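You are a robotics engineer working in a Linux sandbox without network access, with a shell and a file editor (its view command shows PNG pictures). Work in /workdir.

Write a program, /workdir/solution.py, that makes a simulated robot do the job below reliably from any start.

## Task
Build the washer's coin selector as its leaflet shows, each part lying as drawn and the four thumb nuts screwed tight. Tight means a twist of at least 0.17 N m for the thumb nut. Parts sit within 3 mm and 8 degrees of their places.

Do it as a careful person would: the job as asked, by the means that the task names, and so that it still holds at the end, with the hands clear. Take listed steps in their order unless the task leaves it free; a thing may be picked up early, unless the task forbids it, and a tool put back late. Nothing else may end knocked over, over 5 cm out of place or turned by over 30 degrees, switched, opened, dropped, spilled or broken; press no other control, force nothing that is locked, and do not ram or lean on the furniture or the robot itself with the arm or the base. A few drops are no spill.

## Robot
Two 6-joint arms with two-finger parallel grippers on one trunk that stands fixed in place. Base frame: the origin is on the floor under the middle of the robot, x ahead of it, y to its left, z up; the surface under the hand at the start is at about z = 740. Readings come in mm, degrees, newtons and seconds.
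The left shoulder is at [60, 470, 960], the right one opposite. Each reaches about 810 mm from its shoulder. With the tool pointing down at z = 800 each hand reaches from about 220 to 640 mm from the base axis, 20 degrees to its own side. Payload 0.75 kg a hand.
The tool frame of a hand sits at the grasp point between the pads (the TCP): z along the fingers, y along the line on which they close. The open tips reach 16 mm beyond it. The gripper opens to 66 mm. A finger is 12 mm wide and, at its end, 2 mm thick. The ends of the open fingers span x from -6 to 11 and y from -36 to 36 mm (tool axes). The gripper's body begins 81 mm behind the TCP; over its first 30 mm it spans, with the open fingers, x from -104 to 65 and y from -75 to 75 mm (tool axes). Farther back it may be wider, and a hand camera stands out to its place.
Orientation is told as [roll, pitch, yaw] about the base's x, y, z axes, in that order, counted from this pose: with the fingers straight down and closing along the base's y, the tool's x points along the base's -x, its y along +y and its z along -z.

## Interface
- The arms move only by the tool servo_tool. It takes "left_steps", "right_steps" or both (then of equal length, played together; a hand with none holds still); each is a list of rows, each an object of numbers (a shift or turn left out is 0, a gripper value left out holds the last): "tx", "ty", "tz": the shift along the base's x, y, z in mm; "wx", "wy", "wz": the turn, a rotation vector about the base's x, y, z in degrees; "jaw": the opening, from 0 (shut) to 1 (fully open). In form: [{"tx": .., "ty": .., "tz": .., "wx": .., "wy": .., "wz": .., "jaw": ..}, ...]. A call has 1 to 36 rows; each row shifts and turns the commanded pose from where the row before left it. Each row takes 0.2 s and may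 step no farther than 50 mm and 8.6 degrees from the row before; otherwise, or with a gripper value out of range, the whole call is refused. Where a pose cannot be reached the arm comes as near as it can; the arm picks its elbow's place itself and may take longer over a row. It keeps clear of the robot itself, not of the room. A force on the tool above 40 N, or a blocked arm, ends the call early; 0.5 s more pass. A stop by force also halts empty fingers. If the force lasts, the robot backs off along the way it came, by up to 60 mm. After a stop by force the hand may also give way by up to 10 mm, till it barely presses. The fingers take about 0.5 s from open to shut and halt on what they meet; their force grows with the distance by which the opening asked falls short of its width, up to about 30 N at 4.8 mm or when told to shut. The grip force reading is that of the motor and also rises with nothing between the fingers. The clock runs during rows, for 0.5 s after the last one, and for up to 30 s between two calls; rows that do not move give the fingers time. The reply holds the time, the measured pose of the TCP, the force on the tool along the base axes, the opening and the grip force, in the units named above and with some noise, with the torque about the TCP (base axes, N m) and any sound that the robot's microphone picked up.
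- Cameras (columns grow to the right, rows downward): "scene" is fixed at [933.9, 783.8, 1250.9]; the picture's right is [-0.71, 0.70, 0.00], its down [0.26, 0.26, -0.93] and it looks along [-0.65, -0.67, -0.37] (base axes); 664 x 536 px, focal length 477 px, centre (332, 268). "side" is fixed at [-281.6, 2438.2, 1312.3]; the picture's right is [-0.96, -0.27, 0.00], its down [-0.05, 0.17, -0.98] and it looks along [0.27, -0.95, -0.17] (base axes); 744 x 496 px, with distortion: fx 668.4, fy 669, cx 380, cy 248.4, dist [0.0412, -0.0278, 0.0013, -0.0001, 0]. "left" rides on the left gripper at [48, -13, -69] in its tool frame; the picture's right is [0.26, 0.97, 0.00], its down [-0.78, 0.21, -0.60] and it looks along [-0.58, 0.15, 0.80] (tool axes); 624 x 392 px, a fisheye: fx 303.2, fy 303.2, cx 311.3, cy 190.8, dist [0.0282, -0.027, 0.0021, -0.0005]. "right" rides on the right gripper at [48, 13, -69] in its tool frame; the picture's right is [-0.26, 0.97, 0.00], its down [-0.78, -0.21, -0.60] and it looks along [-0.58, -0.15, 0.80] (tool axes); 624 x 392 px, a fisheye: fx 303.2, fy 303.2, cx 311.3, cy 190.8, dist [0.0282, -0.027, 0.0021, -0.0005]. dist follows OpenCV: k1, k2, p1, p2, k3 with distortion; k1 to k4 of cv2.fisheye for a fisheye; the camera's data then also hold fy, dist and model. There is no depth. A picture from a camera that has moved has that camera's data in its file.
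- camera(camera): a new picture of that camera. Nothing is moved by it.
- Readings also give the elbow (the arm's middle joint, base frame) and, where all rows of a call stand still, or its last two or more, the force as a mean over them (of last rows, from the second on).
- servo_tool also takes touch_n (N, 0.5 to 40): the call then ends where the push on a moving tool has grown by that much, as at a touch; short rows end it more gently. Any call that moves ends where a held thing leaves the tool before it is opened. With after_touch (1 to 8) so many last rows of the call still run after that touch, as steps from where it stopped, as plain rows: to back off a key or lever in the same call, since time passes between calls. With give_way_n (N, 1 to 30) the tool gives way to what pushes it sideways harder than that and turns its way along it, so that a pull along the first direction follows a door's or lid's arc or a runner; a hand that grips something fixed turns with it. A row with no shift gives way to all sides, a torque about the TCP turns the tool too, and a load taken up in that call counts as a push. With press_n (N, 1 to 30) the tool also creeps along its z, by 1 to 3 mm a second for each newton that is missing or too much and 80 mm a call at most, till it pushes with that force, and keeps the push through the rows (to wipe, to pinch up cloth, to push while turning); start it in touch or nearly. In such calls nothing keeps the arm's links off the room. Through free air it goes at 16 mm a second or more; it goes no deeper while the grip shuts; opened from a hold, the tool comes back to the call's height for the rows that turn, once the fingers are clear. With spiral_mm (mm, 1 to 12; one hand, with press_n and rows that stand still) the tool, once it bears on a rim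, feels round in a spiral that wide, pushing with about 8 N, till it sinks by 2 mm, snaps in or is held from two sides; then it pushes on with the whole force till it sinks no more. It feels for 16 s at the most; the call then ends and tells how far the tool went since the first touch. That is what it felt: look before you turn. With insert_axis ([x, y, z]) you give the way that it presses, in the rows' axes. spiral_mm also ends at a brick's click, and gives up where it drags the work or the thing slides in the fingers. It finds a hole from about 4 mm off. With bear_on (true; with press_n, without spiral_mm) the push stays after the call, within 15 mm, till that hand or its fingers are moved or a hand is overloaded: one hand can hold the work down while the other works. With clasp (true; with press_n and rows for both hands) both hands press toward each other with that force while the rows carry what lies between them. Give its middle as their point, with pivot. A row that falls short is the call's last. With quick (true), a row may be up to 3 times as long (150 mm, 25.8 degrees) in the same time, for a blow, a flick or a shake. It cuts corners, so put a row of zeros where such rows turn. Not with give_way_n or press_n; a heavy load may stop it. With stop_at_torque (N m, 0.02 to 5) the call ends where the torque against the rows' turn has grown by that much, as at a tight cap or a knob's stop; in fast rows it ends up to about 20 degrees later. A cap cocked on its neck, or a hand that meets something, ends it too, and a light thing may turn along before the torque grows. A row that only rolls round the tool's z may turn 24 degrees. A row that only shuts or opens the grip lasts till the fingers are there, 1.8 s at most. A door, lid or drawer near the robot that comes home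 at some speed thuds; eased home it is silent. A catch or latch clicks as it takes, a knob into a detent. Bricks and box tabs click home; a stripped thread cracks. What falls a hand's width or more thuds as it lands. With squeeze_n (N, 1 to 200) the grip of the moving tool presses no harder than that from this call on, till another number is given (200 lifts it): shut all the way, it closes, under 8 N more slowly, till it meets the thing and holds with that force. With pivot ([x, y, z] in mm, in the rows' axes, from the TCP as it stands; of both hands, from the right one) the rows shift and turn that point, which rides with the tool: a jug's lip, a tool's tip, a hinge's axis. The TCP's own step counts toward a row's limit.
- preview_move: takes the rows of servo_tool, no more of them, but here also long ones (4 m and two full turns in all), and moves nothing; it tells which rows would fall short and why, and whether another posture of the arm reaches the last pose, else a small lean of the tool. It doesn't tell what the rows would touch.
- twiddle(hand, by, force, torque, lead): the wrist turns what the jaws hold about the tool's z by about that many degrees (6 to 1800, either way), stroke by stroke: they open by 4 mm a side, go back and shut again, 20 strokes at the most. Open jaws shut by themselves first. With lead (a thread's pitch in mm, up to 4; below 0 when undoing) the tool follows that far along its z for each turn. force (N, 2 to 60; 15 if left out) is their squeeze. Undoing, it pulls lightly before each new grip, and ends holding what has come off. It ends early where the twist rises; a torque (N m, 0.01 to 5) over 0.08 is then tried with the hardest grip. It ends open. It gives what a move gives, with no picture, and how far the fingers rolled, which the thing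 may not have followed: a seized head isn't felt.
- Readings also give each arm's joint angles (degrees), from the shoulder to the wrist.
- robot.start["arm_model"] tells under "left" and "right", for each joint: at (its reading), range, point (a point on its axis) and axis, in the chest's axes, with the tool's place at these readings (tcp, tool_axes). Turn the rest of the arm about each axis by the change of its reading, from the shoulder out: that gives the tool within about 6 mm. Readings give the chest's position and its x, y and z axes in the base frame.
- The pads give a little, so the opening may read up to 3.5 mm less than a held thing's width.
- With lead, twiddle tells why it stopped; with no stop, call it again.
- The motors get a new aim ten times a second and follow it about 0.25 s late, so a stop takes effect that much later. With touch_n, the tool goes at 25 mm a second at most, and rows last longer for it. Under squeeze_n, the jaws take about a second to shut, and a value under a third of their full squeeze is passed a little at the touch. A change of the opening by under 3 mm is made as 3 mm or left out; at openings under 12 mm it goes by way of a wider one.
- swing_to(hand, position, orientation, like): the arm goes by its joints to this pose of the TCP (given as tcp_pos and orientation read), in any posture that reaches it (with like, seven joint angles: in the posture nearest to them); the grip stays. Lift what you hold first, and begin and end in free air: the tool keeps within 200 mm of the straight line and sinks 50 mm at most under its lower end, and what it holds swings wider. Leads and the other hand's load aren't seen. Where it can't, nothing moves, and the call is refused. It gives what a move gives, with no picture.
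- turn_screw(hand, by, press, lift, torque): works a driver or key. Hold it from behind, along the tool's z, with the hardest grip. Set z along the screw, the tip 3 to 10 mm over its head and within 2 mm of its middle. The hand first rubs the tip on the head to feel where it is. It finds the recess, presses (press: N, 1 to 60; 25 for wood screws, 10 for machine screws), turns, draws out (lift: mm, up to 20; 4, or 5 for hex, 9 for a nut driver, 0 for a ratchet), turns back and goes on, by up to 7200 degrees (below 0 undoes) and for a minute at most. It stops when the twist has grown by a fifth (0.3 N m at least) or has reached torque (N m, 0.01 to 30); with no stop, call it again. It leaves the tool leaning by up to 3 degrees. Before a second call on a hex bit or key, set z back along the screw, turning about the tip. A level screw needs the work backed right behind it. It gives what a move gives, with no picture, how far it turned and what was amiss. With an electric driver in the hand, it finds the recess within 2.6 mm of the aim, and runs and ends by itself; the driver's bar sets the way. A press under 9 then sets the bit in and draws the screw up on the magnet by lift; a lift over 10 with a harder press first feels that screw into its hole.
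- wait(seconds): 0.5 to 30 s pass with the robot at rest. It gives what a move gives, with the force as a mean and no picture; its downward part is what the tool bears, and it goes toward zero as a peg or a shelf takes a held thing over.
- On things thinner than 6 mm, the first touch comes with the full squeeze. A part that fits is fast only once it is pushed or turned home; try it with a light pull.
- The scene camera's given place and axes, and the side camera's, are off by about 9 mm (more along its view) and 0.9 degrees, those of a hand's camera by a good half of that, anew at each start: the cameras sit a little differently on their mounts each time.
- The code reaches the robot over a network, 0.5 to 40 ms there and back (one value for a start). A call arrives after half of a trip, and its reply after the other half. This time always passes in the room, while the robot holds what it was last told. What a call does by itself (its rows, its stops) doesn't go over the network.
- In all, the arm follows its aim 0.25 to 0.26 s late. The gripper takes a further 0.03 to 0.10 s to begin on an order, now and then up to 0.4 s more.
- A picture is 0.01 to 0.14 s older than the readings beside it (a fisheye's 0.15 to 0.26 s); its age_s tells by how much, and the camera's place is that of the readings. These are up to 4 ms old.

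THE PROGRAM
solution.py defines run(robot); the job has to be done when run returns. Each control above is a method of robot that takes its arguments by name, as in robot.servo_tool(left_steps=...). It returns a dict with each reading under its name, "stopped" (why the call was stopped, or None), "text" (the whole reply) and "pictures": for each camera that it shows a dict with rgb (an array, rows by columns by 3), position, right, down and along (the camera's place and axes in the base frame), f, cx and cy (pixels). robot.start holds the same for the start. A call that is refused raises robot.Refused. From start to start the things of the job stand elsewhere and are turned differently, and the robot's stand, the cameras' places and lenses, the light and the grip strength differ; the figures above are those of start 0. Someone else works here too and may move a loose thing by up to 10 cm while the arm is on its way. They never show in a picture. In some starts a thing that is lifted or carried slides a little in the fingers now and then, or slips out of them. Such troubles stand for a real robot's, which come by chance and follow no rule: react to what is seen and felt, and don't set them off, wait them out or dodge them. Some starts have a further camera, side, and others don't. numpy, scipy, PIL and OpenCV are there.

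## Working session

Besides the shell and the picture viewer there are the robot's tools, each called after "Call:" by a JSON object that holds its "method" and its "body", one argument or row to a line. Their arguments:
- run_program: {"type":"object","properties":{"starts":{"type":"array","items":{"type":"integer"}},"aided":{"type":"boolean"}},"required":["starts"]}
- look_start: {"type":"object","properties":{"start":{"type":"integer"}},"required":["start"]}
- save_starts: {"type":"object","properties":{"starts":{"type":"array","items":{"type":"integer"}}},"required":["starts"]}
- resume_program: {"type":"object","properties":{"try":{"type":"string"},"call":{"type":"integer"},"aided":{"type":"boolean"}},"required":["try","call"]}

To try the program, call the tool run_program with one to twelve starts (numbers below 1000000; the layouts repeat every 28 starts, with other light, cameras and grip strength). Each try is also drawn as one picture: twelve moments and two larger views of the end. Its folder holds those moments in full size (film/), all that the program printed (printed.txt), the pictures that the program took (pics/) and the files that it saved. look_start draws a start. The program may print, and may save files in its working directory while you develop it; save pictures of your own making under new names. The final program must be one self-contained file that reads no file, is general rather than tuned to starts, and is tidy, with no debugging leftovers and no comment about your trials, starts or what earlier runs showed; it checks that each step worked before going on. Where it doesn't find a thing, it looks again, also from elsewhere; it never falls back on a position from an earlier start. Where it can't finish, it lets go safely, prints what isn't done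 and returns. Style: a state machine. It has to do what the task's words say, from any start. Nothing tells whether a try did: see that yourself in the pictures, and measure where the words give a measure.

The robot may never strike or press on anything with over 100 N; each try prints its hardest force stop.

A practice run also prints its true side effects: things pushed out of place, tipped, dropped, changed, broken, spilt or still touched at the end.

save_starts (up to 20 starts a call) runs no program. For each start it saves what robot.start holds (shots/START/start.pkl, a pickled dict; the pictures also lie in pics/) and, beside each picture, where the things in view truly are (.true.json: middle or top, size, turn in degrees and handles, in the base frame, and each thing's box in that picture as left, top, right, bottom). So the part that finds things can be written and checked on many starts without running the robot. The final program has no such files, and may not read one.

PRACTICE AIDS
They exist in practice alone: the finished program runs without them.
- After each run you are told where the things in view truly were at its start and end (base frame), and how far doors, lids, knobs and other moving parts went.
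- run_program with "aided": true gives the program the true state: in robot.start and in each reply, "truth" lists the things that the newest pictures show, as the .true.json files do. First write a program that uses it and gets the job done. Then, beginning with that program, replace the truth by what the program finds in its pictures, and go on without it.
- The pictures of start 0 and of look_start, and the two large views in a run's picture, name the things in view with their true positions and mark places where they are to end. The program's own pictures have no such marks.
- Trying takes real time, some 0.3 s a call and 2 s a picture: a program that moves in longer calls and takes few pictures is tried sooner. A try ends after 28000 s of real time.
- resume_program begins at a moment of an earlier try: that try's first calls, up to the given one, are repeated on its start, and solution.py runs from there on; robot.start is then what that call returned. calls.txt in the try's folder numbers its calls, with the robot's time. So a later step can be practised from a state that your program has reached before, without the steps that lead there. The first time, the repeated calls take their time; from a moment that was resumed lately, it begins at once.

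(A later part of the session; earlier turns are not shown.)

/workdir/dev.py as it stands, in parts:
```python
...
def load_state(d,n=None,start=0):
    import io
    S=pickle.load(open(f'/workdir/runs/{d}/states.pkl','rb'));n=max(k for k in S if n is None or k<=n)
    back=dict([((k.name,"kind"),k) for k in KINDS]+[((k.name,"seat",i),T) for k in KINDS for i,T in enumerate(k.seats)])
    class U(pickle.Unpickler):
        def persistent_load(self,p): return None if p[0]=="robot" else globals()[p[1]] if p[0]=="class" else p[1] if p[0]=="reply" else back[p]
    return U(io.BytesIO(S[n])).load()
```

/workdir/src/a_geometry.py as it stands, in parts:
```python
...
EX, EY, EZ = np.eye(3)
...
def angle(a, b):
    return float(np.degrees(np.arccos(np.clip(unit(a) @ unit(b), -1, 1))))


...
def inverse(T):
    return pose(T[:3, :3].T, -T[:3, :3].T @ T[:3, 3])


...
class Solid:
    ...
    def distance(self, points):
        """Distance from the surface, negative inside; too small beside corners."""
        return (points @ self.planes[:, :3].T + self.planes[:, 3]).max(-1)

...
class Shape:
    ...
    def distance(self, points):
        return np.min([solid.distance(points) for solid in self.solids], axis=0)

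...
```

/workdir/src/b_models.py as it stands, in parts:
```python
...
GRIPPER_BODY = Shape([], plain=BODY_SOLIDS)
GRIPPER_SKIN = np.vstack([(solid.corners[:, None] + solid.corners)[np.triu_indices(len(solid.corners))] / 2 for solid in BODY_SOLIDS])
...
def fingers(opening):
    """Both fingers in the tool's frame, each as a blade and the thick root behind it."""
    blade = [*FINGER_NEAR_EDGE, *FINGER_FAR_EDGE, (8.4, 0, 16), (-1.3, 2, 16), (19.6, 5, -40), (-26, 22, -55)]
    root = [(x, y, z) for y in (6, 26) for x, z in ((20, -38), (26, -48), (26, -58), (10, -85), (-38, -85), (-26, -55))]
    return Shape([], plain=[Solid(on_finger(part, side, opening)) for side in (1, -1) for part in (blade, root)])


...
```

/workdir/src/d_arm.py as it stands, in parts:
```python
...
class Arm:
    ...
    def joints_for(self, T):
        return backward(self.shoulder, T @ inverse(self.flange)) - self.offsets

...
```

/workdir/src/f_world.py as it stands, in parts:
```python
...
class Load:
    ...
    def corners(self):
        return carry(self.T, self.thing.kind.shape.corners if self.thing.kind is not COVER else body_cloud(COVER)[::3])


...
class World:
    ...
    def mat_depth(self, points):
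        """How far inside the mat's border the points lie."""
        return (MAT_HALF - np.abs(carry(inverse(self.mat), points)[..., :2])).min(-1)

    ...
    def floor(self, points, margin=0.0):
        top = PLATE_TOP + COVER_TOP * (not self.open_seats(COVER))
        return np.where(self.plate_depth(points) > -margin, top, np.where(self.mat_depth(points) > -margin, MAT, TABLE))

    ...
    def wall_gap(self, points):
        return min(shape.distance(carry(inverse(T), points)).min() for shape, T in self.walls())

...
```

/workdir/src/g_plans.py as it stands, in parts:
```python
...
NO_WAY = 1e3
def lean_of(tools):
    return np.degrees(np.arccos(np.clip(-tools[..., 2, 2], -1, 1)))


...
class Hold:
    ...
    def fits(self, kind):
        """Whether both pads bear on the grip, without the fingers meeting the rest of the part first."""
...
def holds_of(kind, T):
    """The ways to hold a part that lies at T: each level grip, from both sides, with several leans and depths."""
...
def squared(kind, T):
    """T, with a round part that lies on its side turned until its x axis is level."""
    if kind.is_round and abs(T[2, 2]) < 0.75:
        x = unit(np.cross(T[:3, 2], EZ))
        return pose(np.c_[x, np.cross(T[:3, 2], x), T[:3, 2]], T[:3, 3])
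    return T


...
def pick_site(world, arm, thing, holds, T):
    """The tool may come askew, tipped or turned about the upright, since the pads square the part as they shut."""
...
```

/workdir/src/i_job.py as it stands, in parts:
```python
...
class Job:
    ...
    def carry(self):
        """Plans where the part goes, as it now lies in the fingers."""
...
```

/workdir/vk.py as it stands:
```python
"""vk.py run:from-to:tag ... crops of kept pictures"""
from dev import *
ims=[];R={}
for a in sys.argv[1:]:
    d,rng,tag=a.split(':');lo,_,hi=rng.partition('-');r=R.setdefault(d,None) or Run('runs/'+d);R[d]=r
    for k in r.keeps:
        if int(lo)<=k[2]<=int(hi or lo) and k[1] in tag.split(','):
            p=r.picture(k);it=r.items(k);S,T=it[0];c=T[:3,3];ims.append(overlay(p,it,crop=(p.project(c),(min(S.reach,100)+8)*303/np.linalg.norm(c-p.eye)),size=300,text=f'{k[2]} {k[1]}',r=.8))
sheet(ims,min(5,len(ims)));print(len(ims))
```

```bash
cd /workdir && awk -F'[][]' '$2>=238 && $2<=320' runs/033_start2/notes.txt | cut -c1-170; python3 vk.py 033_start2:238-320:seen,near,load
```

```text
[238]   sight 0.75 326 [ 0.1  -0.18  0.11  0.34 -0.19  0.18]
[238]   CHECK magnet 2 0.65 [ 0.29 -0.31  0.27 -0.35 -0.28 -0.82]
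[238] == choose magnet left
[238]   plan wedge right cost 36.77 relay leans 27.68 52.00 width 14 [ 638.97 -131.06  745.03]
[238] == approach wedge left
[241]   seen 0.88 [122.95  -5.04   2.15   0.34  -2.53   7.63]
[241] == choose wedge right
[241]   plan wedge right cost 25.30 relay leans 46.18 34.49 width 22.90 [ 639.31 -133.59  752.65]
[241] == approach wedge right
[243]   seen 0.86 [-122.82    5.19   -1.82   -0.33    2.46   -4.33]
[243] == choose wedge right
[243]   plan wedge right cost 26.09 relay leans 51.94 28.00 width 24 [ 638.98 -131.12  748.32]
[243] == approach wedge right
[245]   seen 0.86 [-0.14 -0.04 -0.64  0.   -0.21  0.04]
[245] == grasp wedge right
[249]   down [ 0.    0.14 -0.13 -0.5  -0.24 -1.13] trim [-0.01 -0.1   0.07 -0.13 -0.11  0.  ]
[249]   near 0.91 0.87 [ 0.   -0.02  0.88 -0.23  0.27  0.52]
[252]   down [ 0.23 -0.17 -0.38  1.55 -0.76  2.28] trim [ 0.06 -0.1   0.32 -0.24 -0.26  0.01]
[252]   near 0.64 0.48 [-0.07 -1.72 -2.48 -0.56 -0.2  -0.49]
[255]   down [ 0.37 -0.65  0.17  0.68  0.44  3.35] trim [ 0.06  0.31 -0.31  0.3   0.11 -0.66]
[255]   near 0.67 0.53 [ 0.09 -0.41  1.01  0.59  0.2   0.14]
[256]   grip 19.50 of 24 27.00 [-0.56 -0.05  0.24  0.27 -0.35 -0.48]
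[256] == give_up_hold wedge right
[256] ! give up hold
[258] == choose wedge right
[258]   plan wedge right cost 25.73 relay leans 28.76 46.00 width 22.90 [ 638.79 -131.07  748.53]
[258] == approach wedge right
[261]   seen 0.67 [-1.47 -0.86  1.26  1.07  3.66 -1.23]
[261] == grasp wedge right
[265]   down [-0.1   0.15  0.24 -1.08 -0.71 -1.19] trim [ 0.05  0.05 -0.27 -0.17  0.01  0.38]
[265]   near 0.79 0.60 [ 0.18 -0.21  0.44  0.07  0.14  0.51]
[268]   down [ 1.02 -1.91 -0.11  2.13 -0.48  3.66] trim [ 0.11  0.17 -0.11 -0.08 -0.08  0.31]
[268]   near 0.80 0.72 [-0.25 -0.65  0.16  0.44 -0.53  1.15]
[269]   grip 6.50 of 22.90 26.70 [ 0.8  -1.17  0.21  1.87  7.08  8.95]
[269] == give_up_hold wedge right
[269] ! give up hold
[271] == choose wedge right
[271]   plan wedge right cost 27.30 relay leans 40.17 43.00 width 22.90 [ 640.37 -127.81  748.96]
[271] == approach wedge right
[273]   seen 0.85 [ 0.26 -0.95  1.15  0.24  5.33 -0.53]
[273] == grasp wedge right
[277]   down [ 0.04  0.26 -0.34  0.34 -1.4  -0.88] trim [ 0.1  -0.08  0.09  0.01 -0.21 -0.26]
[277]   near 0.89 0.84 [ 0.17 -0.58  0.11 -0.04 -0.11 -0.25]
[280]   down [-0.01 -0.48  0.19  0.8   0.12  2.59] trim [ 0.1   0.09 -0.06  0.26  0.02 -0.31]
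[280]   near 0.79 0.64 [-0.89  2.86 -0.91 -2.37 -0.73  0.68]
[283]   down [-0.65  0.77  0.26  1.19  0.65  1.62] trim [ 0.11  0.04  0.3   0.03 -0.31  0.12]
[283]   near 0.78 0.65 [ 0.08  0.71  1.32 -0.58  0.25  0.8 ]
[284]   grip 0.00 of 22.90 21.00 [ 0.5  -0.17  0.04 -2.22  3.51 -1.96]
[284] == give_up_hold wedge right
[284] ! give up hold
[286] == choose wedge right
[286]   plan wedge right cost 29.41 relay leans 51.94 28.00 width 24 [ 637.63 -123.07  749.66]
[286] == approach wedge right
[288]   seen 0.24 [-115.44   47.42  -26.09   13.17   12.27   -3.62]
[288] == choose wedge right
[288] == search wedge right
[294]   found wedge 0.75 [ 649.93 -101.76  745.89] tilt 89.99
[294]   finds
[294] == choose wedge right
[294]   plan wedge right cost 24.07 relay leans 40.00 52.00 width 14 [ 649.93 -101.76  745.89]
[294] == approach wedge right
[296]   seen 0.85 [ 0.63 -0.27 -0.21 -1.34 -0.1   1.14]
[296] == grasp wedge right
[300]   down [-0.23  0.23  0.06 -1.38 -1.03 -1.99] trim [ 0.01  0.06 -0.34  0.08 -0.01  0.05]
[300]   near 0.84 0.80 [ 0.33 -0.54  0.16 -0.21 -0.38 -0.02]
[303]   down [ 0.21 -0.55 -0.07  0.72  0.06  0.53] trim [ 0.    0.05 -0.26  0.19  0.03 -0.04]
[303]   near 0.89 0.85 [ 0.65 -0.5  -0.12  0.24  0.22  0.23]
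[304]   grip 13.00 of 14 26.70 [ 0.06 -0.06 -0.11  0.23  0.81 -0.49]
[306]   load 0.91 0.72 [-0.2   0.91 -0.02  1.36 -0.08 -0.35] [ 2.41 -0.08 15.  ]
[306] == carry wedge right
[306] == set_down wedge right
[310]   down [-0.09 -0.08 -0.07  0.66 -0.22 -0.42] trim [ 0.03 -0.03  0.05  0.1   0.06 -0.08]
[313] == choose wedge right
[313]   plan wedge left cost 1.50 seat leans 0.00 0.14 width 24 [335.88   7.58 758.  ]
[313] == approach wedge right
[316]   seen 0.77 [-90.24   4.26  -1.26   4.35   7.03  -0.68]
[316] == choose wedge left
[316]   plan wedge left cost 25.90 relay leans 0.00 0.00 width 14 [340.23  14.62 757.32]
[316] == approach wedge left
[318]   seen 0.75 [ 0.15  0.33 -0.06 -0.04  0.28 -0.12]
[318] == grasp wedge left
20
```

View /workdir/pics/m1.png

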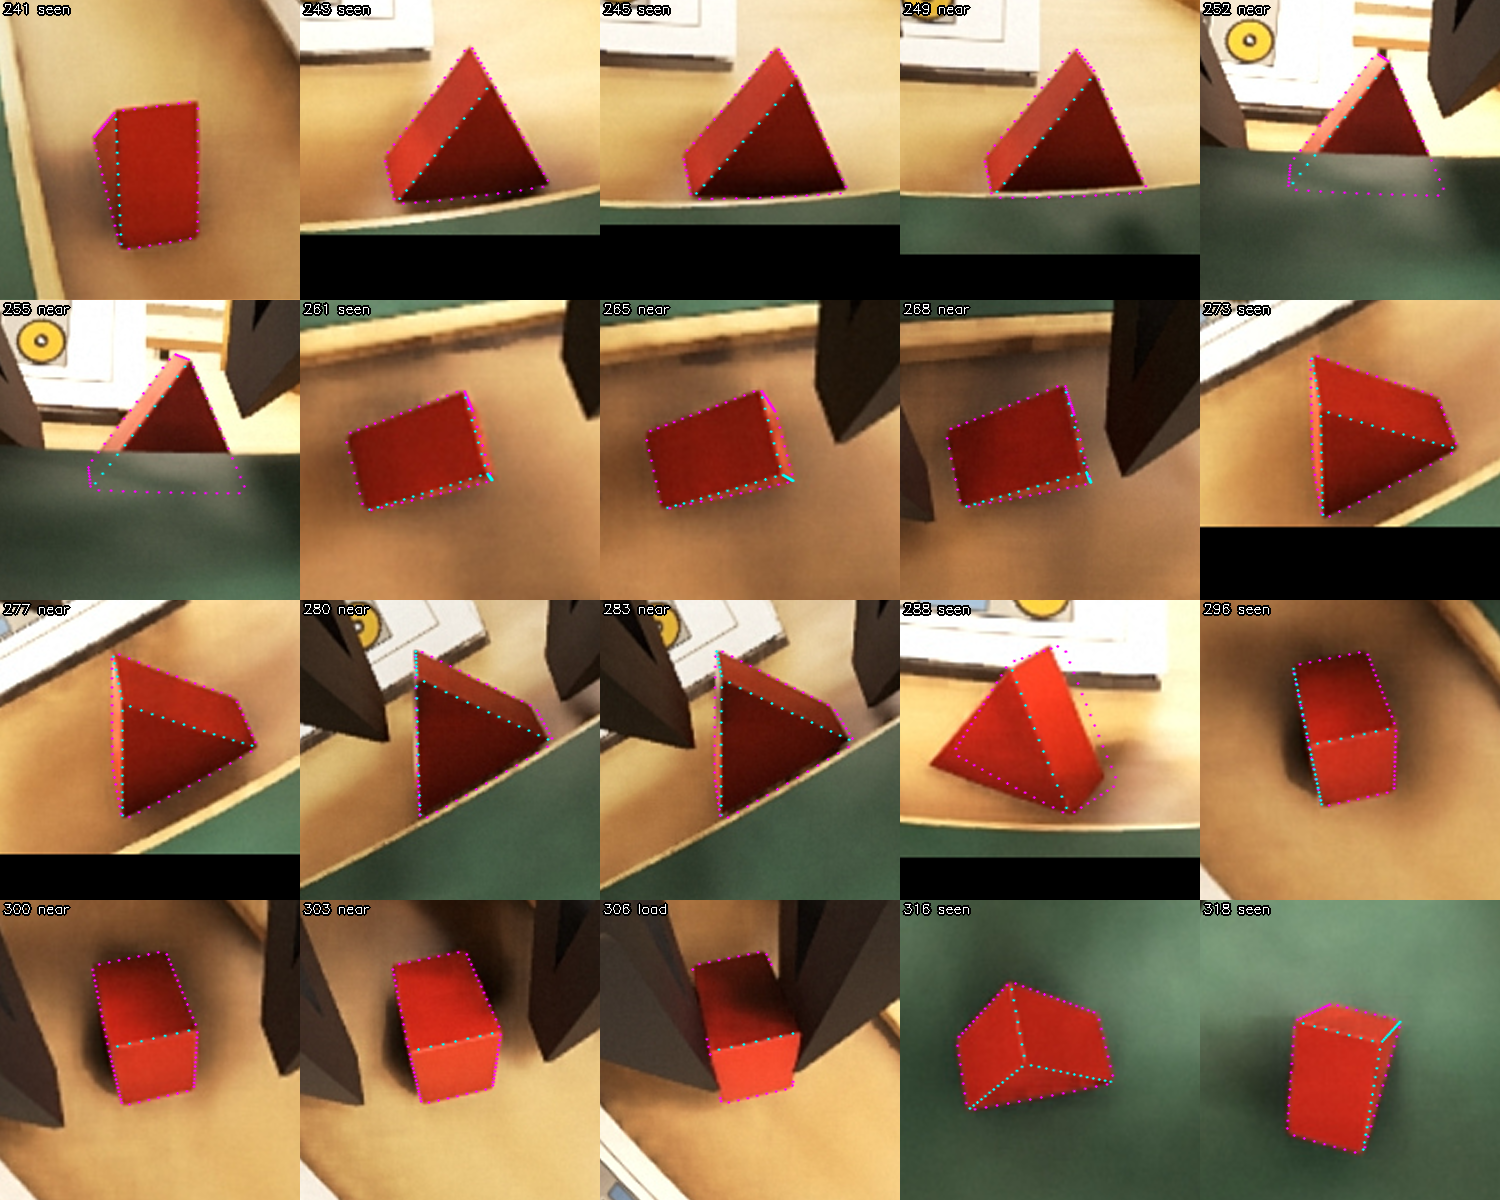

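```bash
cd /workdir && awk -F'[][]' '$2>=268 && $2<=298' runs/033_start12/notes.txt | cut -c1-170; awk -F'[][]' '($2>=70 && $2<=80) || ($2>=250 && $2<=264)' runs/033_start17/notes.txt | cut -c1-170;  python3 vk.py 033_start12:268-298:seen,near,load 033_start17:70-80:seen,near 033_start17:250-270:seen,near
```

```text
[268] == check magnet left
[269]   sight 0.69 603 [-0.01 -0.01  0.04  0.45 -0.13  0.21]
[271]   sight 0.75 330 [ 0.04  0.01  0.13  0.04  0.03 -0.06]
[271]   CHECK magnet 2 0.70 [-0.08 -0.41  0.34  0.44  0.16 -1.19]
[271] == choose magnet left
[271]   plan wedge left cost 25.83 relay leans 39.46 44.59 width 22.90 [635.01  39.03 750.49]
[271] == approach wedge left
[273]   seen 0.74 [-0.78  1.14  0.37  0.18 -0.74  0.78]
[273] == choose wedge left
[273]   plan wedge left cost 25.39 relay leans 39.79 45.76 width 22.90 [635.19  38.29 751.27]
[273] == approach wedge left
[275]   seen 0.72 [-0.64  0.67 -0.25  0.22  0.27  0.42]
[275] == grasp wedge left
[279]   down [ 0.19  0.21 -0.05 -0.83 -1.65 -0.5 ] trim [ 0.16 -0.32  0.69  0.05 -0.62 -0.04]
[279]   near 0.81 0.71 [ 0.21 -0.09 -0.04 -0.27  0.06  0.12]
[282]   down [ 0.1  -0.21 -0.09  1.71  1.23  0.74] trim [ 0.06 -0.34  0.78  0.03 -0.6  -0.22]
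[282]   near 0.79 0.69 [ 0.75 -1.23  0.15  0.37 -0.6   0.82]
[285]   down [ 0.02  0.33  0.07  0.36 -0.37  0.28] trim [ 0.04 -0.47  0.9   0.26 -0.82 -0.36]
[285]   near 0.34 0.24 [-1.02 -1.05 -0.96 -2.21 -1.28  1.  ]
[288]   down [-0.15 -0.22 -0.13  0.39 -1.49  0.93] trim [ 0.08 -0.53  0.9   0.26 -0.76 -0.38]
[288]   near 0.38 0.22 [ 0.94 -1.94  0.58  1.42 -1.3   0.62]
[289]   grip 0.00 of 22.90 26.30 [ 0.05  0.06 -0.15 -0.86  1.9  -1.72]
[289] == give_up_hold wedge left
[289] ! give up hold
[291] == choose wedge left
[291]   plan wedge left cost 27.76 relay leans 43.97 47.05 width 22.90 [634.72  35.44 754.25]
[291] == approach wedge left
[293]   seen 0.84 [  4.78 -22.15 -33.45  25.34   1.98  -7.28]
[293] == choose wedge left
[293] == make_way wedge left
[293] ! no plan wedge [660.07  37.42 746.97] 0.00
[293] == search wedge left
[297]   found wedge 0.88 [659.37  37.29 746.83] tilt 0.32
[297]   finds
[297] == choose wedge left
[297] == make_way wedge left
[297] ! no plan wedge [659.37  37.29 746.83] 0.32
[297] == search wedge left
[71] mat 0.55 [ -0.05 -33.82  -9.95] -0.19
[71] leaflet 0.79 [  2.53 232.97  -6.02] 4.97
[71]   found short ramp 0.76 [ 320.46 -245.08  757.86] tilt 0.19
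[71]   found wedge 0.78 [318.25 114.55 758.11] tilt 0.39
[71]   found spacer 0.78 [378.79 326.15 758.6 ] tilt 0.37
[71]   found spacer 0.83 [317.25  62.35 759.19] tilt 0.52
[71]   found nut 0.76 [ 340.22 -100.33  756.83] tilt 0.10
[71]   found cradle 0.72 [334.99   1.44 757.63] tilt 0.29
[71]   found nut 0.76 [362.13 161.39 756.82] tilt 0.29
[71]   found nut 0.73 [299.1  405.7  756.62] tilt 0.22
[71]   found roller 0.81 [ 482.53 -347.69  758.22] tilt 0.33
[71]   found magnet 0.84 [623.13  25.15 746.3 ] tilt 2.32
[71]   found anvil 0.76 [ 406.45 -262.75  757.16] tilt 0.20
[71]   finds long ramp 0.71 [ 376. -158.]; nut 0.70 [356. 481.]; lever 0.68 [ 346. -301.]; cover 0.68 [533. 322.]; spacer 0.63 [420. 509.]; spacer 0.63 [277. 140.]; switc
[71]   found long ramp 0.71 [ 376.4  -158.24  758.26] tilt 1.02
[71]   found nut 0.70 [355.51 481.08 756.52] tilt 0.16
[71]   found lever 0.68 [ 346.13 -300.99  757.33] tilt 0.60
[71]   found cover 0.68 [532.52 321.51 774.92] tilt 0.77
[71]   found spacer 0.63 [420.04 509.05 758.07] tilt 93.97
[71]   found spacer 0.63 [277.3  140.47 757.09] tilt 3.57
[71] == choose  right
[71] == search  right
[75]   finds switch 0.64 [ 634. -169.]; switch 0.64 [ 634. -169.]; switch 0.32 [ 619. -170.];
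[75]   found switch 0.64 [ 633.71 -169.33  747.23] tilt 89.17
[75] == choose  right
[75] ! aside magnet [623.13  25.15 746.3 ] 14.18
[75] == approach magnet right
[78]   seen 0.82 [-0.54 -0.72 -0.01  1.39 -0.1   0.09]
[78] == choose magnet left
[78]   plan roller right cost 2.70 seat leans 24.47 24.85 width 18 [ 482.53 -347.69  758.22]
[78] == approach roller left
[250]   sight 0.67 390 [ 0.13 -0.22 -0.1  -0.03  0.12  0.22]
[252]   sight 0.64 617 [-0.04  0.03  0.1   0.11  0.86  0.07]
[252]   CHECK wedge 2 0.83 [ 0.38 -0.05 -0.38  0.09 -0.06 -0.59]
[252] == choose wedge left
[252] == make_way magnet left
[252] ! no plan magnet [624.52  25.05 746.39] 0.00
[252] == search magnet left
[256]   found magnet 0.86 [623.04  24.53 746.32] tilt 2.79
[256]   finds
[256] == choose magnet left
[256]   plan magnet left cost 12.78 seat leans 42.07 39.27 width 16 [623.04  24.53 746.32]
[256] == approach magnet left
[258]   seen 0.86 [-0.76  0.3  -0.04  0.85 -0.01 -0.36]
[258] == choose magnet left
[258] == make_way magnet left
[258] ! no plan magnet [623.89  24.52 745.96] 0.00
[258] == search magnet left
[262]   found magnet 0.85 [623.22  24.41 746.45] tilt 2.85
[262]   finds
[262] == choose magnet left
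[262]   plan magnet left cost 12.21 seat leans 41.68 38.71 width 16 [623.22  24.41 746.45]
[262] == approach magnet left
[264]   seen 0.85 [-0.23 -0.   -0.01  0.47 -0.02 -0.45]
[264] == choose magnet left
[264] == make_way magnet left
[264] ! no plan magnet [623.69  24.39 745.99] 0.00
[264] == search magnet left
11
```

View /workdir/pics/m1.png

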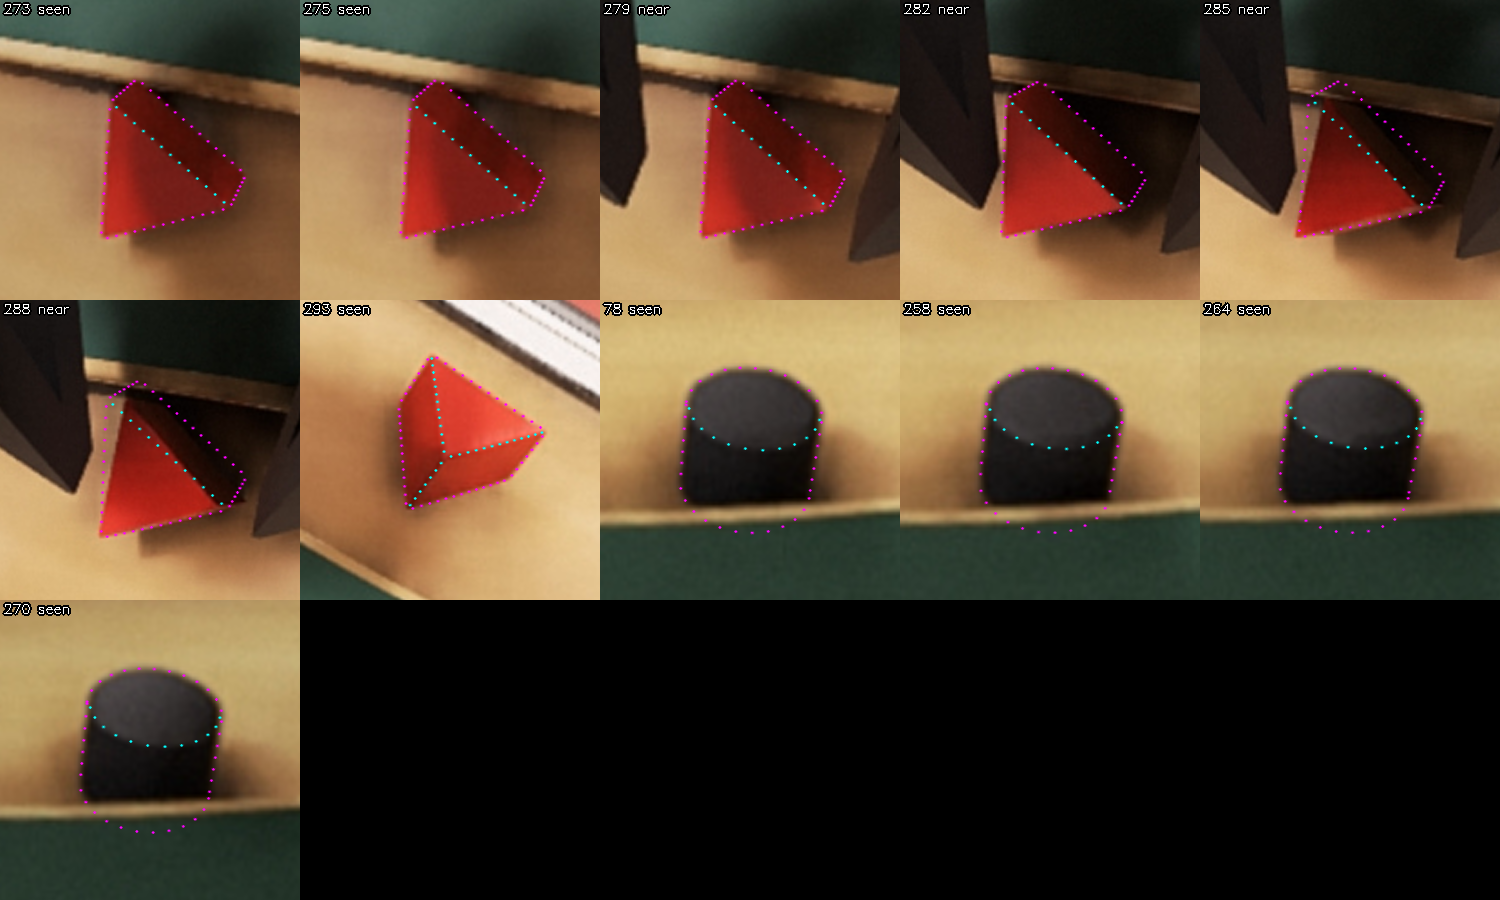

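```bash
cd /workdir && cat > t52.py <<'EOF'
from dev import *
def parts(world,tool,opening,cloud):
    hand = fingers(round(opening));local = carry(inverse(tool), cloud);corners, body = carry(tool, hand.corners), carry(tool, GRIPPER_SKIN)
    return np.array([(corners[:, 2] - world.floor(corners, 3)).min() + 1, (body[:, 2] - world.floor(body, 6)).min() / 2,world.wall_gap(corners), world.wall_gap(body) / 2,hand.distance(local).min(), GRIPPER_BODY.distance(local).min() / 2])
d,n,name=sys.argv[1],int(sys.argv[2]),sys.argv[3]
job,st=load_state(d,n);w=job.world;th=[t for t in w.things if t.kind.name==name and t.seat is None][0];print(st,th.T[:3,3],angle(th.T[:3,2],EZ),'mat depth',w.mat_depth(th.T[:3,3]))
for arm in job.arms:
    print(arm.side,'reach',np.linalg.norm((th.T[:3,3]-arm.shoulder)[:2]),arm.offsets)
    T=squared(th.kind,th.T);holds=holds_of(th.kind,T);site=pick_site(w,arm,th,holds,T);rows=[]
    for i,h in enumerate(holds):
        for v in np.argsort(site.costs[i])[:12]:
            if site.costs[i,v]<NO_WAY:
                tool=site.tools[i,v];rows.append((site.costs[i,v]+h.cost,i,v))
    rows.sort();print(len(rows))
    for c,i,v in rows[:25]:
        tool=site.tools[i,v];h=holds[i];print(f'{c:.1f} w{h.grip.width} hc{h.cost:.1f} lean {lean_of(tool):.0f} x_up {tool[2,0]:.2f} y_up {tool[2,1]:.2f} fits {h.fits(th.kind)}',arm.joints_for(tool).round(),parts(w,tool,h.grip.width+9,site.cloud).round(1))
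EOF
python3 t52.py 033_start17 252 magnet; python3 t52.py 033_start12 293 wedge
```

```text
Traceback (most recent call last):
  File "/workdir/t52.py", line 6, in <module>
    job,st=load_state(d,n);w=job.world;th=[t for t in w.things if t.kind.name==name and t.seat is None][0];print(st,th.T[:3,3],angle(th.T[:3,2],EZ),'mat depth',w.mat_depth(th.T[:3,3]))
                                          ~~~~~~~~~~~~~~~~~~~~~~~~~~~~~~~~~~~~~~~~~~~~~~~~~~~~~~~~~~~~~^^^
IndexError: list index out of range
Traceback (most recent call last):
  File "/workdir/t52.py", line 6, in <module>
    job,st=load_state(d,n);w=job.world;th=[t for t in w.things if t.kind.name==name and t.seat is None][0];print(st,th.T[:3,3],angle(th.T[:3,2],EZ),'mat depth',w.mat_depth(th.T[:3,3]))
                                          ~~~~~~~~~~~~~~~~~~~~~~~~~~~~~~~~~~~~~~~~~~~~~~~~~~~~~~~~~~~~~^^^
IndexError: list index out of range
```

```bash
cd /workdir && python3 t52.py 033_start17 251 magnet; python3 t52.py 033_start12 297 wedge;  python3 t52.py 033_start12 296 wedge 2>&1 | head -30; cat harness.py | head -70
```

```text
check [624.52  25.05 746.39] 0.0 mat depth -12.923503928464754
left reach 718.7881399208919 [-0.47 -0.04 -0.18 -0.15  2.28 -0.76]
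52
5.5 w16 hc0.0 lean 45 x_up -0.71 y_up -0.00 fits True [-40. -11.  34.  21.  22. -27.] [ 1.7  2.  34.  41.4  4.4 -1.8]
5.5 w16 hc0.0 lean 45 x_up -0.71 y_up -0.00 fits True [-40. -11.  34.  21.  22. -27.] [ 1.7  2.  34.  41.4  4.4 -1.8]
5.7 w16 hc0.0 lean 45 x_up -0.71 y_up -0.00 fits True [-36. -11.  35. -13.  20.  17.] [ 1.7  2.  32.7 32.   4.4 -1.8]
5.7 w16 hc0.0 lean 45 x_up -0.71 y_up -0.00 fits True [-36. -11.  35. -13.  20.  17.] [ 1.7  2.  32.7 32.   4.4 -1.8]
5.7 w16 hc0.0 lean 45 x_up 0.71 y_up 0.00 fits True [-40. -12.  37.  24.  19. 149.] [ 2.  -6.  34.  43.   4.5 -7.3]
5.7 w16 hc0.0 lean 45 x_up 0.71 y_up 0.00 fits True [-40. -12.  37.  24.  19. 149.] [ 2.  -6.  34.  43.   4.5 -7.3]
5.8 w16 hc0.4 lean 45 x_up -0.71 y_up -0.00 fits True [-40. -11.  34.  21.  22. -27.] [ 3.7  3.  35.  41.9  4.3 -0.9]
5.8 w16 hc0.4 lean 45 x_up -0.71 y_up -0.00 fits True [-40. -11.  34.  21.  22. -27.] [ 3.7  3.  35.  41.9  4.3 -0.9]
5.9 w16 hc0.0 lean 40 x_up 0.64 y_up 0.00 fits True [-40.  -9.  30.  15.  29. 159.] [ 2.1  0.4 33.8 42.   4.4 -5.1]
5.9 w16 hc0.0 lean 40 x_up 0.64 y_up 0.00 fits True [-40.  -9.  30.  15.  29. 159.] [ 2.1  0.4 33.8 42.   4.4 -5.1]
6.0 w16 hc0.4 lean 45 x_up -0.71 y_up -0.00 fits True [-36. -12.  36. -13.  20.  17.] [ 3.7  3.  33.7 32.5  4.3 -0.9]
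6.0 w16 hc0.4 lean 45 x_up -0.71 y_up -0.00 fits True [-36. -12.  36. -13.  20.  17.] [ 3.7  3.  33.7 32.5  4.3 -0.9]
6.0 w16 hc0.4 lean 45 x_up 0.71 y_up 0.00 fits True [-40. -12.  38.  24.  20. 150.] [ 4.  -5.  35.  43.5  4.3 -6.8]
6.0 w16 hc0.4 lean 45 x_up 0.71 y_up 0.00 fits True [-40. -12.  38.  24.  20. 150.] [ 4.  -5.  35.  43.5  4.3 -6.8]
6.1 w16 hc0.4 lean 40 x_up 0.64 y_up 0.00 fits True [-40. -10.  30.  15.  29. 159.] [ 4.1  1.4 34.8 42.5  4.3 -4.5]
6.1 w16 hc0.4 lean 40 x_up 0.64 y_up 0.00 fits True [-40. -10.  30.  15.  29. 159.] [ 4.1  1.4 34.8 42.5  4.3 -4.5]
6.6 w16 hc0.0 lean 50 x_up -0.77 y_up 0.00 fits True [-32. -10.  35. -48.  24.  63.] [-9.4 -2.7 31.2 21.2  4.5  1.7]
6.6 w16 hc0.0 lean 50 x_up -0.77 y_up 0.00 fits True [-32. -10.  35. -48.  24.  63.] [-9.4 -2.7 31.2 21.2  4.5  1.7]
6.6 w16 hc0.0 lean 50 x_up 0.77 y_up -0.00 fits True [ -32.  -10.   37.  -52.   23. -112.] [ -9.1 -12.4  31.2  19.8   4.5  -6.2]
6.6 w16 hc0.0 lean 50 x_up 0.77 y_up -0.00 fits True [ -32.  -10.   37.  -52.   23. -112.] [ -9.1 -12.4  31.2  19.8   4.5  -6.2]
6.8 w16 hc1.5 lean 45 x_up -0.71 y_up -0.00 fits True [-40. -11.  35.  21.  22. -27.] [ 5.7  4.  36.  42.4  4.4  0.1]
6.8 w16 hc1.5 lean 45 x_up -0.71 y_up -0.00 fits True [-40. -11.  35.  21.  22. -27.] [ 5.7  4.  36.  42.4  4.4  0.1]
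6.9 w16 hc0.4 lean 50 x_up -0.77 y_up 0.00 fits True [-32. -10.  35. -48.  24.  63.] [-7.4 -1.7 32.2 21.7  4.4  1.7]
6.9 w16 hc0.4 lean 50 x_up -0.77 y_up 0.00 fits True [-32. -10.  35. -48.  24.  63.] [-7.4 -1.7 32.2 21.7  4.4  1.7]
6.9 w16 hc0.4 lean 50 x_up 0.77 y_up -0.00 fits True [ -32.  -11.   37.  -52.   23. -112.] [ -7.1 -11.4  32.2  20.3   4.4  -6.2]
right reach 750.8383046262036 [ 1.47  0.11  0.32 -4.25  1.67  0.67]
0
Traceback (most recent call last):
  File "/workdir/t52.py", line 6, in <module>
    job,st=load_state(d,n);w=job.world;th=[t for t in w.things if t.kind.name==name and t.seat is None][0];print(st,th.T[:3,3],angle(th.T[:3,2],EZ),'mat depth',w.mat_depth(th.T[:3,3]))
                                          ~~~~~~~~~~~~~~~~~~~~~~~~~~~~~~~~~~~~~~~~~~~~~~~~~~~~~~~~~~~~~^^^
IndexError: list index out of range


# ================================================================ development harness
import pickle, time, traceback
np.set_printoptions(precision=2, suppress=True, linewidth=220)
_log = []; _notes = []; _t0 = time.time(); _calls = [0]
def note(*a):
    line = f"[{_calls[0]}] " + " ".join(f"{x:.2f}" if isinstance(x, (float, np.floating)) else str(x) for x in a)
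    if not _notes: _notes.append(open("notes.txt", "w"))
    _notes[0].write(line + "\n"); _notes[0].flush()
def keep(tag, picture, items=()):
    _log.append(("keep", tag, _calls[0], picture.data.get("call"), picture.camera, picture.blockers[0][1], getattr(picture, "opening", 66.0), [(getattr(k, "name", k), T) for k, T in items]))
class Spy:
    def __init__(self, robot): self._r = robot; self.start = robot.start; self.Refused = robot.Refused; self.truth = {}
    def __getattr__(self, name):
        f = getattr(self._r, name)
        def call(**k):
            if _calls[0] >= globals().get("LIMIT", 1500): raise SystemExit("call limit")
            r = f(**k); _calls[0] += 1
            q = {a: b for a, b in r.items() if a != "pictures"}
            for cam, p in (r.get("pictures") or {}).items():
                p["call"] = _calls[0]
                q["pic"] = {**p, "rgb": cv2.imencode(".jpg", p["rgb"], [cv2.IMWRITE_JPEG_QUALITY, 97, cv2.IMWRITE_JPEG_SAMPLING_FACTOR, cv2.IMWRITE_JPEG_SAMPLING_FACTOR_444])[1]}
            _log.append((name, _calls[0], k, q))
            extra = [l for l in r["text"].split("\n") if not l.startswith(("left_", "right_", "time_s", "chest", "head pan")) and "joints allow" not in l and "stops so far" not in l]
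            if name != "camera" and (extra or r["stopped"]): note("   >>", name, " | ".join(extra)[:400])
            return r
        return call
_states = {}
_shared = {id(o): n for n, o in [((k.name, "kind"), k) for k in KINDS] + [((k.name, "seat", i), T) for k in KINDS for i, T in enumerate(k.seats)]}
_shared_back = dict([((k.name, "kind"), k) for k in KINDS] + [((k.name, "seat", i), T) for k in KINDS for i, T in enumerate(k.seats)])
_CL = ("Job", "Arm", "World", "Calibration", "Thing", "Load", "Move", "Hold", "Stance", "Grip", "Screwing", "Stroke")
import io
class _P(pickle.Pickler):
    def persistent_id(self, o):
        if isinstance(o, Spy): return ("robot",)
        if isinstance(o, type) and o.__name__ in _CL: return ("class", o.__name__)
        if isinstance(o, dict) and "pictures" in o: return ("reply", {a: b for a, b in o.items() if a != "pictures"})
        return _shared.get(id(o))
def checkpoint(job, state):
    f = io.BytesIO(); _P(f).dump((job, state.__name__)); _states[_calls[0]] = f.getvalue()
def restore(blob, robot):
    class U(pickle.Unpickler):
        def persistent_load(self, p): return robot if p[0] == "robot" else globals()[p[1]] if p[0] == "class" else p[1] if p[0] == "reply" else _shared_back[p]
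    return U(io.BytesIO(blob)).load()
_run = run
if "RESUME" in globals():
    def _run(robot):
        job, name = restore(pickle.load(open(f"/workdir/runs/{RESUME[0]}/states.pkl", "rb"))[RESUME[1]], robot); _calls[0] = RESUME[1]
        resumed(job, robot) if "resumed" in globals() else job.run(getattr(job, name))
def run(robot):
    try: _run(Spy(robot))
    except SystemExit as e: note("stop", e)
    except BaseException:
        note(traceback.format_exc()); print(traceback.format_exc()[-700:])
    finally:
        pickle.dump(_log, open("log.pkl", "wb")); pickle.dump(_states, open("states.pkl", "wb")); import resource; print("MB", resource.getrusage(0).ru_maxrss // 1024, end=" "); print(f"calls {_calls[0]} real {time.time() - _t0:.0f} cpu {time.process_time():.0f}")Traceback (most recent call last):
  File "/workdir/t52.py", line 6, in <module>
    job,st=load_state(d,n);w=job.world;th=[t for t in w.things if t.kind.name==name and t.seat is None][0];print(st,th.T[:3,3],angle(th.T[:3,2],EZ),'mat depth',w.mat_depth(th.T[:3,3]))
                                          ~~~~~~~~~~~~~~~~~~~~~~~~~~~~~~~~~~~~~~~~~~~~~~~~~~~~~~~~~~~~~^^^
IndexError: list index out of range
```

```bash
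cd /workdir && grep -E "found|finds|== search|seen|mat|leaflet" runs/033_start14/notes.txt | awk -F'[][]' '$2<100 || $2>480 || ($2>200 && $2<280)' | cut -c1-230 | grep -v "== search" | head -90
```

```text
[71] mat 0.76 [  0.49 -34.88  -9.92] 0.05
[71] leaflet 0.47 [-106.45  219.89   -7.29] -3.81
[71]   found nut 0.81 [326.94 301.09 756.63] tilt 0.28
[71]   found nut 0.77 [348.56 192.56 756.8 ] tilt 0.13
[71]   found wedge 0.76 [ 298.2  -274.48  757.97] tilt 0.11
[71]   found nut 0.75 [289.1   87.8  757.15] tilt 0.15
[71]   found spacer 0.84 [443.83 255.47 758.77] tilt 0.27
[71]   found spacer 0.83 [335.75  -6.19 759.23] tilt 0.51
[71]   found switch 0.76 [ 553.76 -284.07  757.59] tilt 0.08
[71]   found long ramp 0.79 [ 406.99 -286.21  757.67] tilt 0.13
[71]   found nut 0.73 [306.36 362.87 756.6 ] tilt 0.34
[71]   found spacer 0.85 [379.39 -21.18 758.84] tilt 0.27
[71]   found cover 0.75 [539.03 224.33 775.05] tilt 0.38
[71]   found roller 0.85 [ 467.39 -386.84  758.25] tilt 0.46
[71]   found anvil 0.77 [ 528.27 -380.1   757.55] tilt 0.45
[71]   found magnet 0.80 [ 610.25 -276.58  757.39] tilt 2.51
[71]   finds short ramp 0.69 [ 353. -415.]; cradle 0.68 [ 602. -229.]; lever 0.55 [ 628. -433.]; spacer 0.52 [ 661. -130.]; spacer 0.51 [ 661. -130.]; anvil 0.49 [ 553. -289.]; short ramp 0.45 [ 399. -291.]; anvil 0.44 [544. 227.]
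[71]   found short ramp 0.69 [ 352.65 -415.16  758.16] tilt 0.73
[71]   found cradle 0.68 [ 601.6  -229.23  757.61] tilt 0.13
[75]   finds lever 0.53 [ 629. -433.]; lever 0.53 [ 629. -433.]; spacer 0.14 [ 634. -454.]; spacer 0.13 [ 625. -448.];
[75]   found lever 0.53 [ 628.79 -432.68  747.38] tilt 90.35
[79]   finds spacer 0.21 [ 655. -140.]; spacer 0.21 [ 656. -140.]; spacer 0.13 [ 662. -106.];
[84]   finds
[88]   finds spacer 0.14 [595. 407.];
[92]   finds spacer 0.18 [ 624. -468.]; spacer 0.16 [ 604. -499.];
[96]   finds spacer 0.23 [673.   1.]; spacer 0.18 [661. -40.];
[99]   seen 0.82 [-0.56  0.39 -0.    0.49  0.5   0.09]
[206]   seen 0.07 [  0.2   -0.19  -5.6   -5.86 -10.3   -0.63]
[212]   finds anvil 0.40 [ 626. -397.]; anvil 0.39 [ 625. -396.]; anvil 0.26 [ 626. -356.]; spacer 0.22 [ 622. -337.]; spacer 0.13 [ 626. -398.];
[216]   finds anvil 0.41 [ 626. -397.]; spacer 0.29 [ 622. -329.]; anvil 0.22 [ 621. -329.]; anvil 0.21 [ 624. -338.];
[260]   found anvil 0.79 [ 592.1  -385.45  758.18] tilt 0.22
[260]   finds spacer 0.50 [391. 407.]; spacer 0.41 [ 669. -133.]; spacer 0.32 [ 669. -130.]; spacer 0.31 [ 661. -130.]; spacer 0.29 [ 646. -148.]; spacer 0.28 [662. -42.]; spacer 0.25 [ 618. -493.]; spacer 0.24 [ 564. -503.];
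[264]   finds
[268]   finds spacer 0.24 [ 655. -141.]; spacer 0.16 [ 658. -123.];
[272]   finds spacer 0.24 [ 646. -148.]; spacer 0.15 [ 652. -108.];
[276]   finds spacer 0.19 [674.   1.]; spacer 0.18 [676. -26.];
[279]   seen 0.81 [ 0.07 -0.2   0.16  1.09 -0.49 -0.07]
[534]   finds spacer 0.55 [389. 408.]; spacer 0.42 [ 654. -127.]; spacer 0.37 [661. -41.]; spacer 0.33 [543. -13.]; spacer 0.33 [ 420. -142.]; spacer 0.32 [533.  15.]; spacer 0.31 [ 538. -142.]; spacer 0.30 [419.  40.];
[538]   finds
[542]   finds spacer 0.16 [ 656. -124.];
[546]   finds spacer 0.19 [675. -26.]; spacer 0.17 [672.   2.];
[550]   finds spacer 0.32 [543. -12.];
[554]   finds spacer 0.29 [ 422. -137.];
[558]   finds spacer 0.27 [ 536. -138.];
[563]   finds spacer 0.38 [423.  39.];
[568]   finds spacer 0.10 [ 618. -373.];
[612]   finds spacer 0.58 [389. 408.]; spacer 0.40 [423.  34.]; spacer 0.38 [ 423. -136.]; spacer 0.36 [535.  44.]; spacer 0.33 [ 653. -129.]; spacer 0.31 [ 668. -128.]; spacer 0.30 [665. -41.]; spacer 0.29 [ 645. -148.];
[616]   finds
[620]   finds spacer 0.37 [424.  42.];
[625]   finds spacer 0.25 [ 422. -137.];
[630]   finds spacer 0.23 [538.  21.];
[635]   finds spacer 0.23 [ 655. -140.];
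[639]   finds spacer 0.14 [671.   2.];
[643]   finds spacer 0.23 [ 535. -137.];
[687]   finds spacer 0.57 [389. 408.]; spacer 0.39 [661. -41.]; spacer 0.36 [ 654. -127.]; spacer 0.35 [ 419. -142.]; spacer 0.34 [ 537. -143.]; spacer 0.29 [440.  40.]; spacer 0.27 [661. -41.]; spacer 0.27 [424. -31.];
[691]   finds
[695]   finds spacer 0.20 [683. -35.]; spacer 0.19 [671.   2.];
[699]   finds spacer 0.23 [ 655. -140.]; spacer 0.11 [ 652. -108.];
[703]   finds spacer 0.33 [ 422. -137.];
[707]   finds spacer 0.33 [ 536. -138.];
[712]   finds spacer 0.24 [424.  42.];
[717]   finds spacer 0.29 [543. -10.];
[722]   finds spacer 0.21 [611. 391.]; spacer 0.16 [598. 402.];
```

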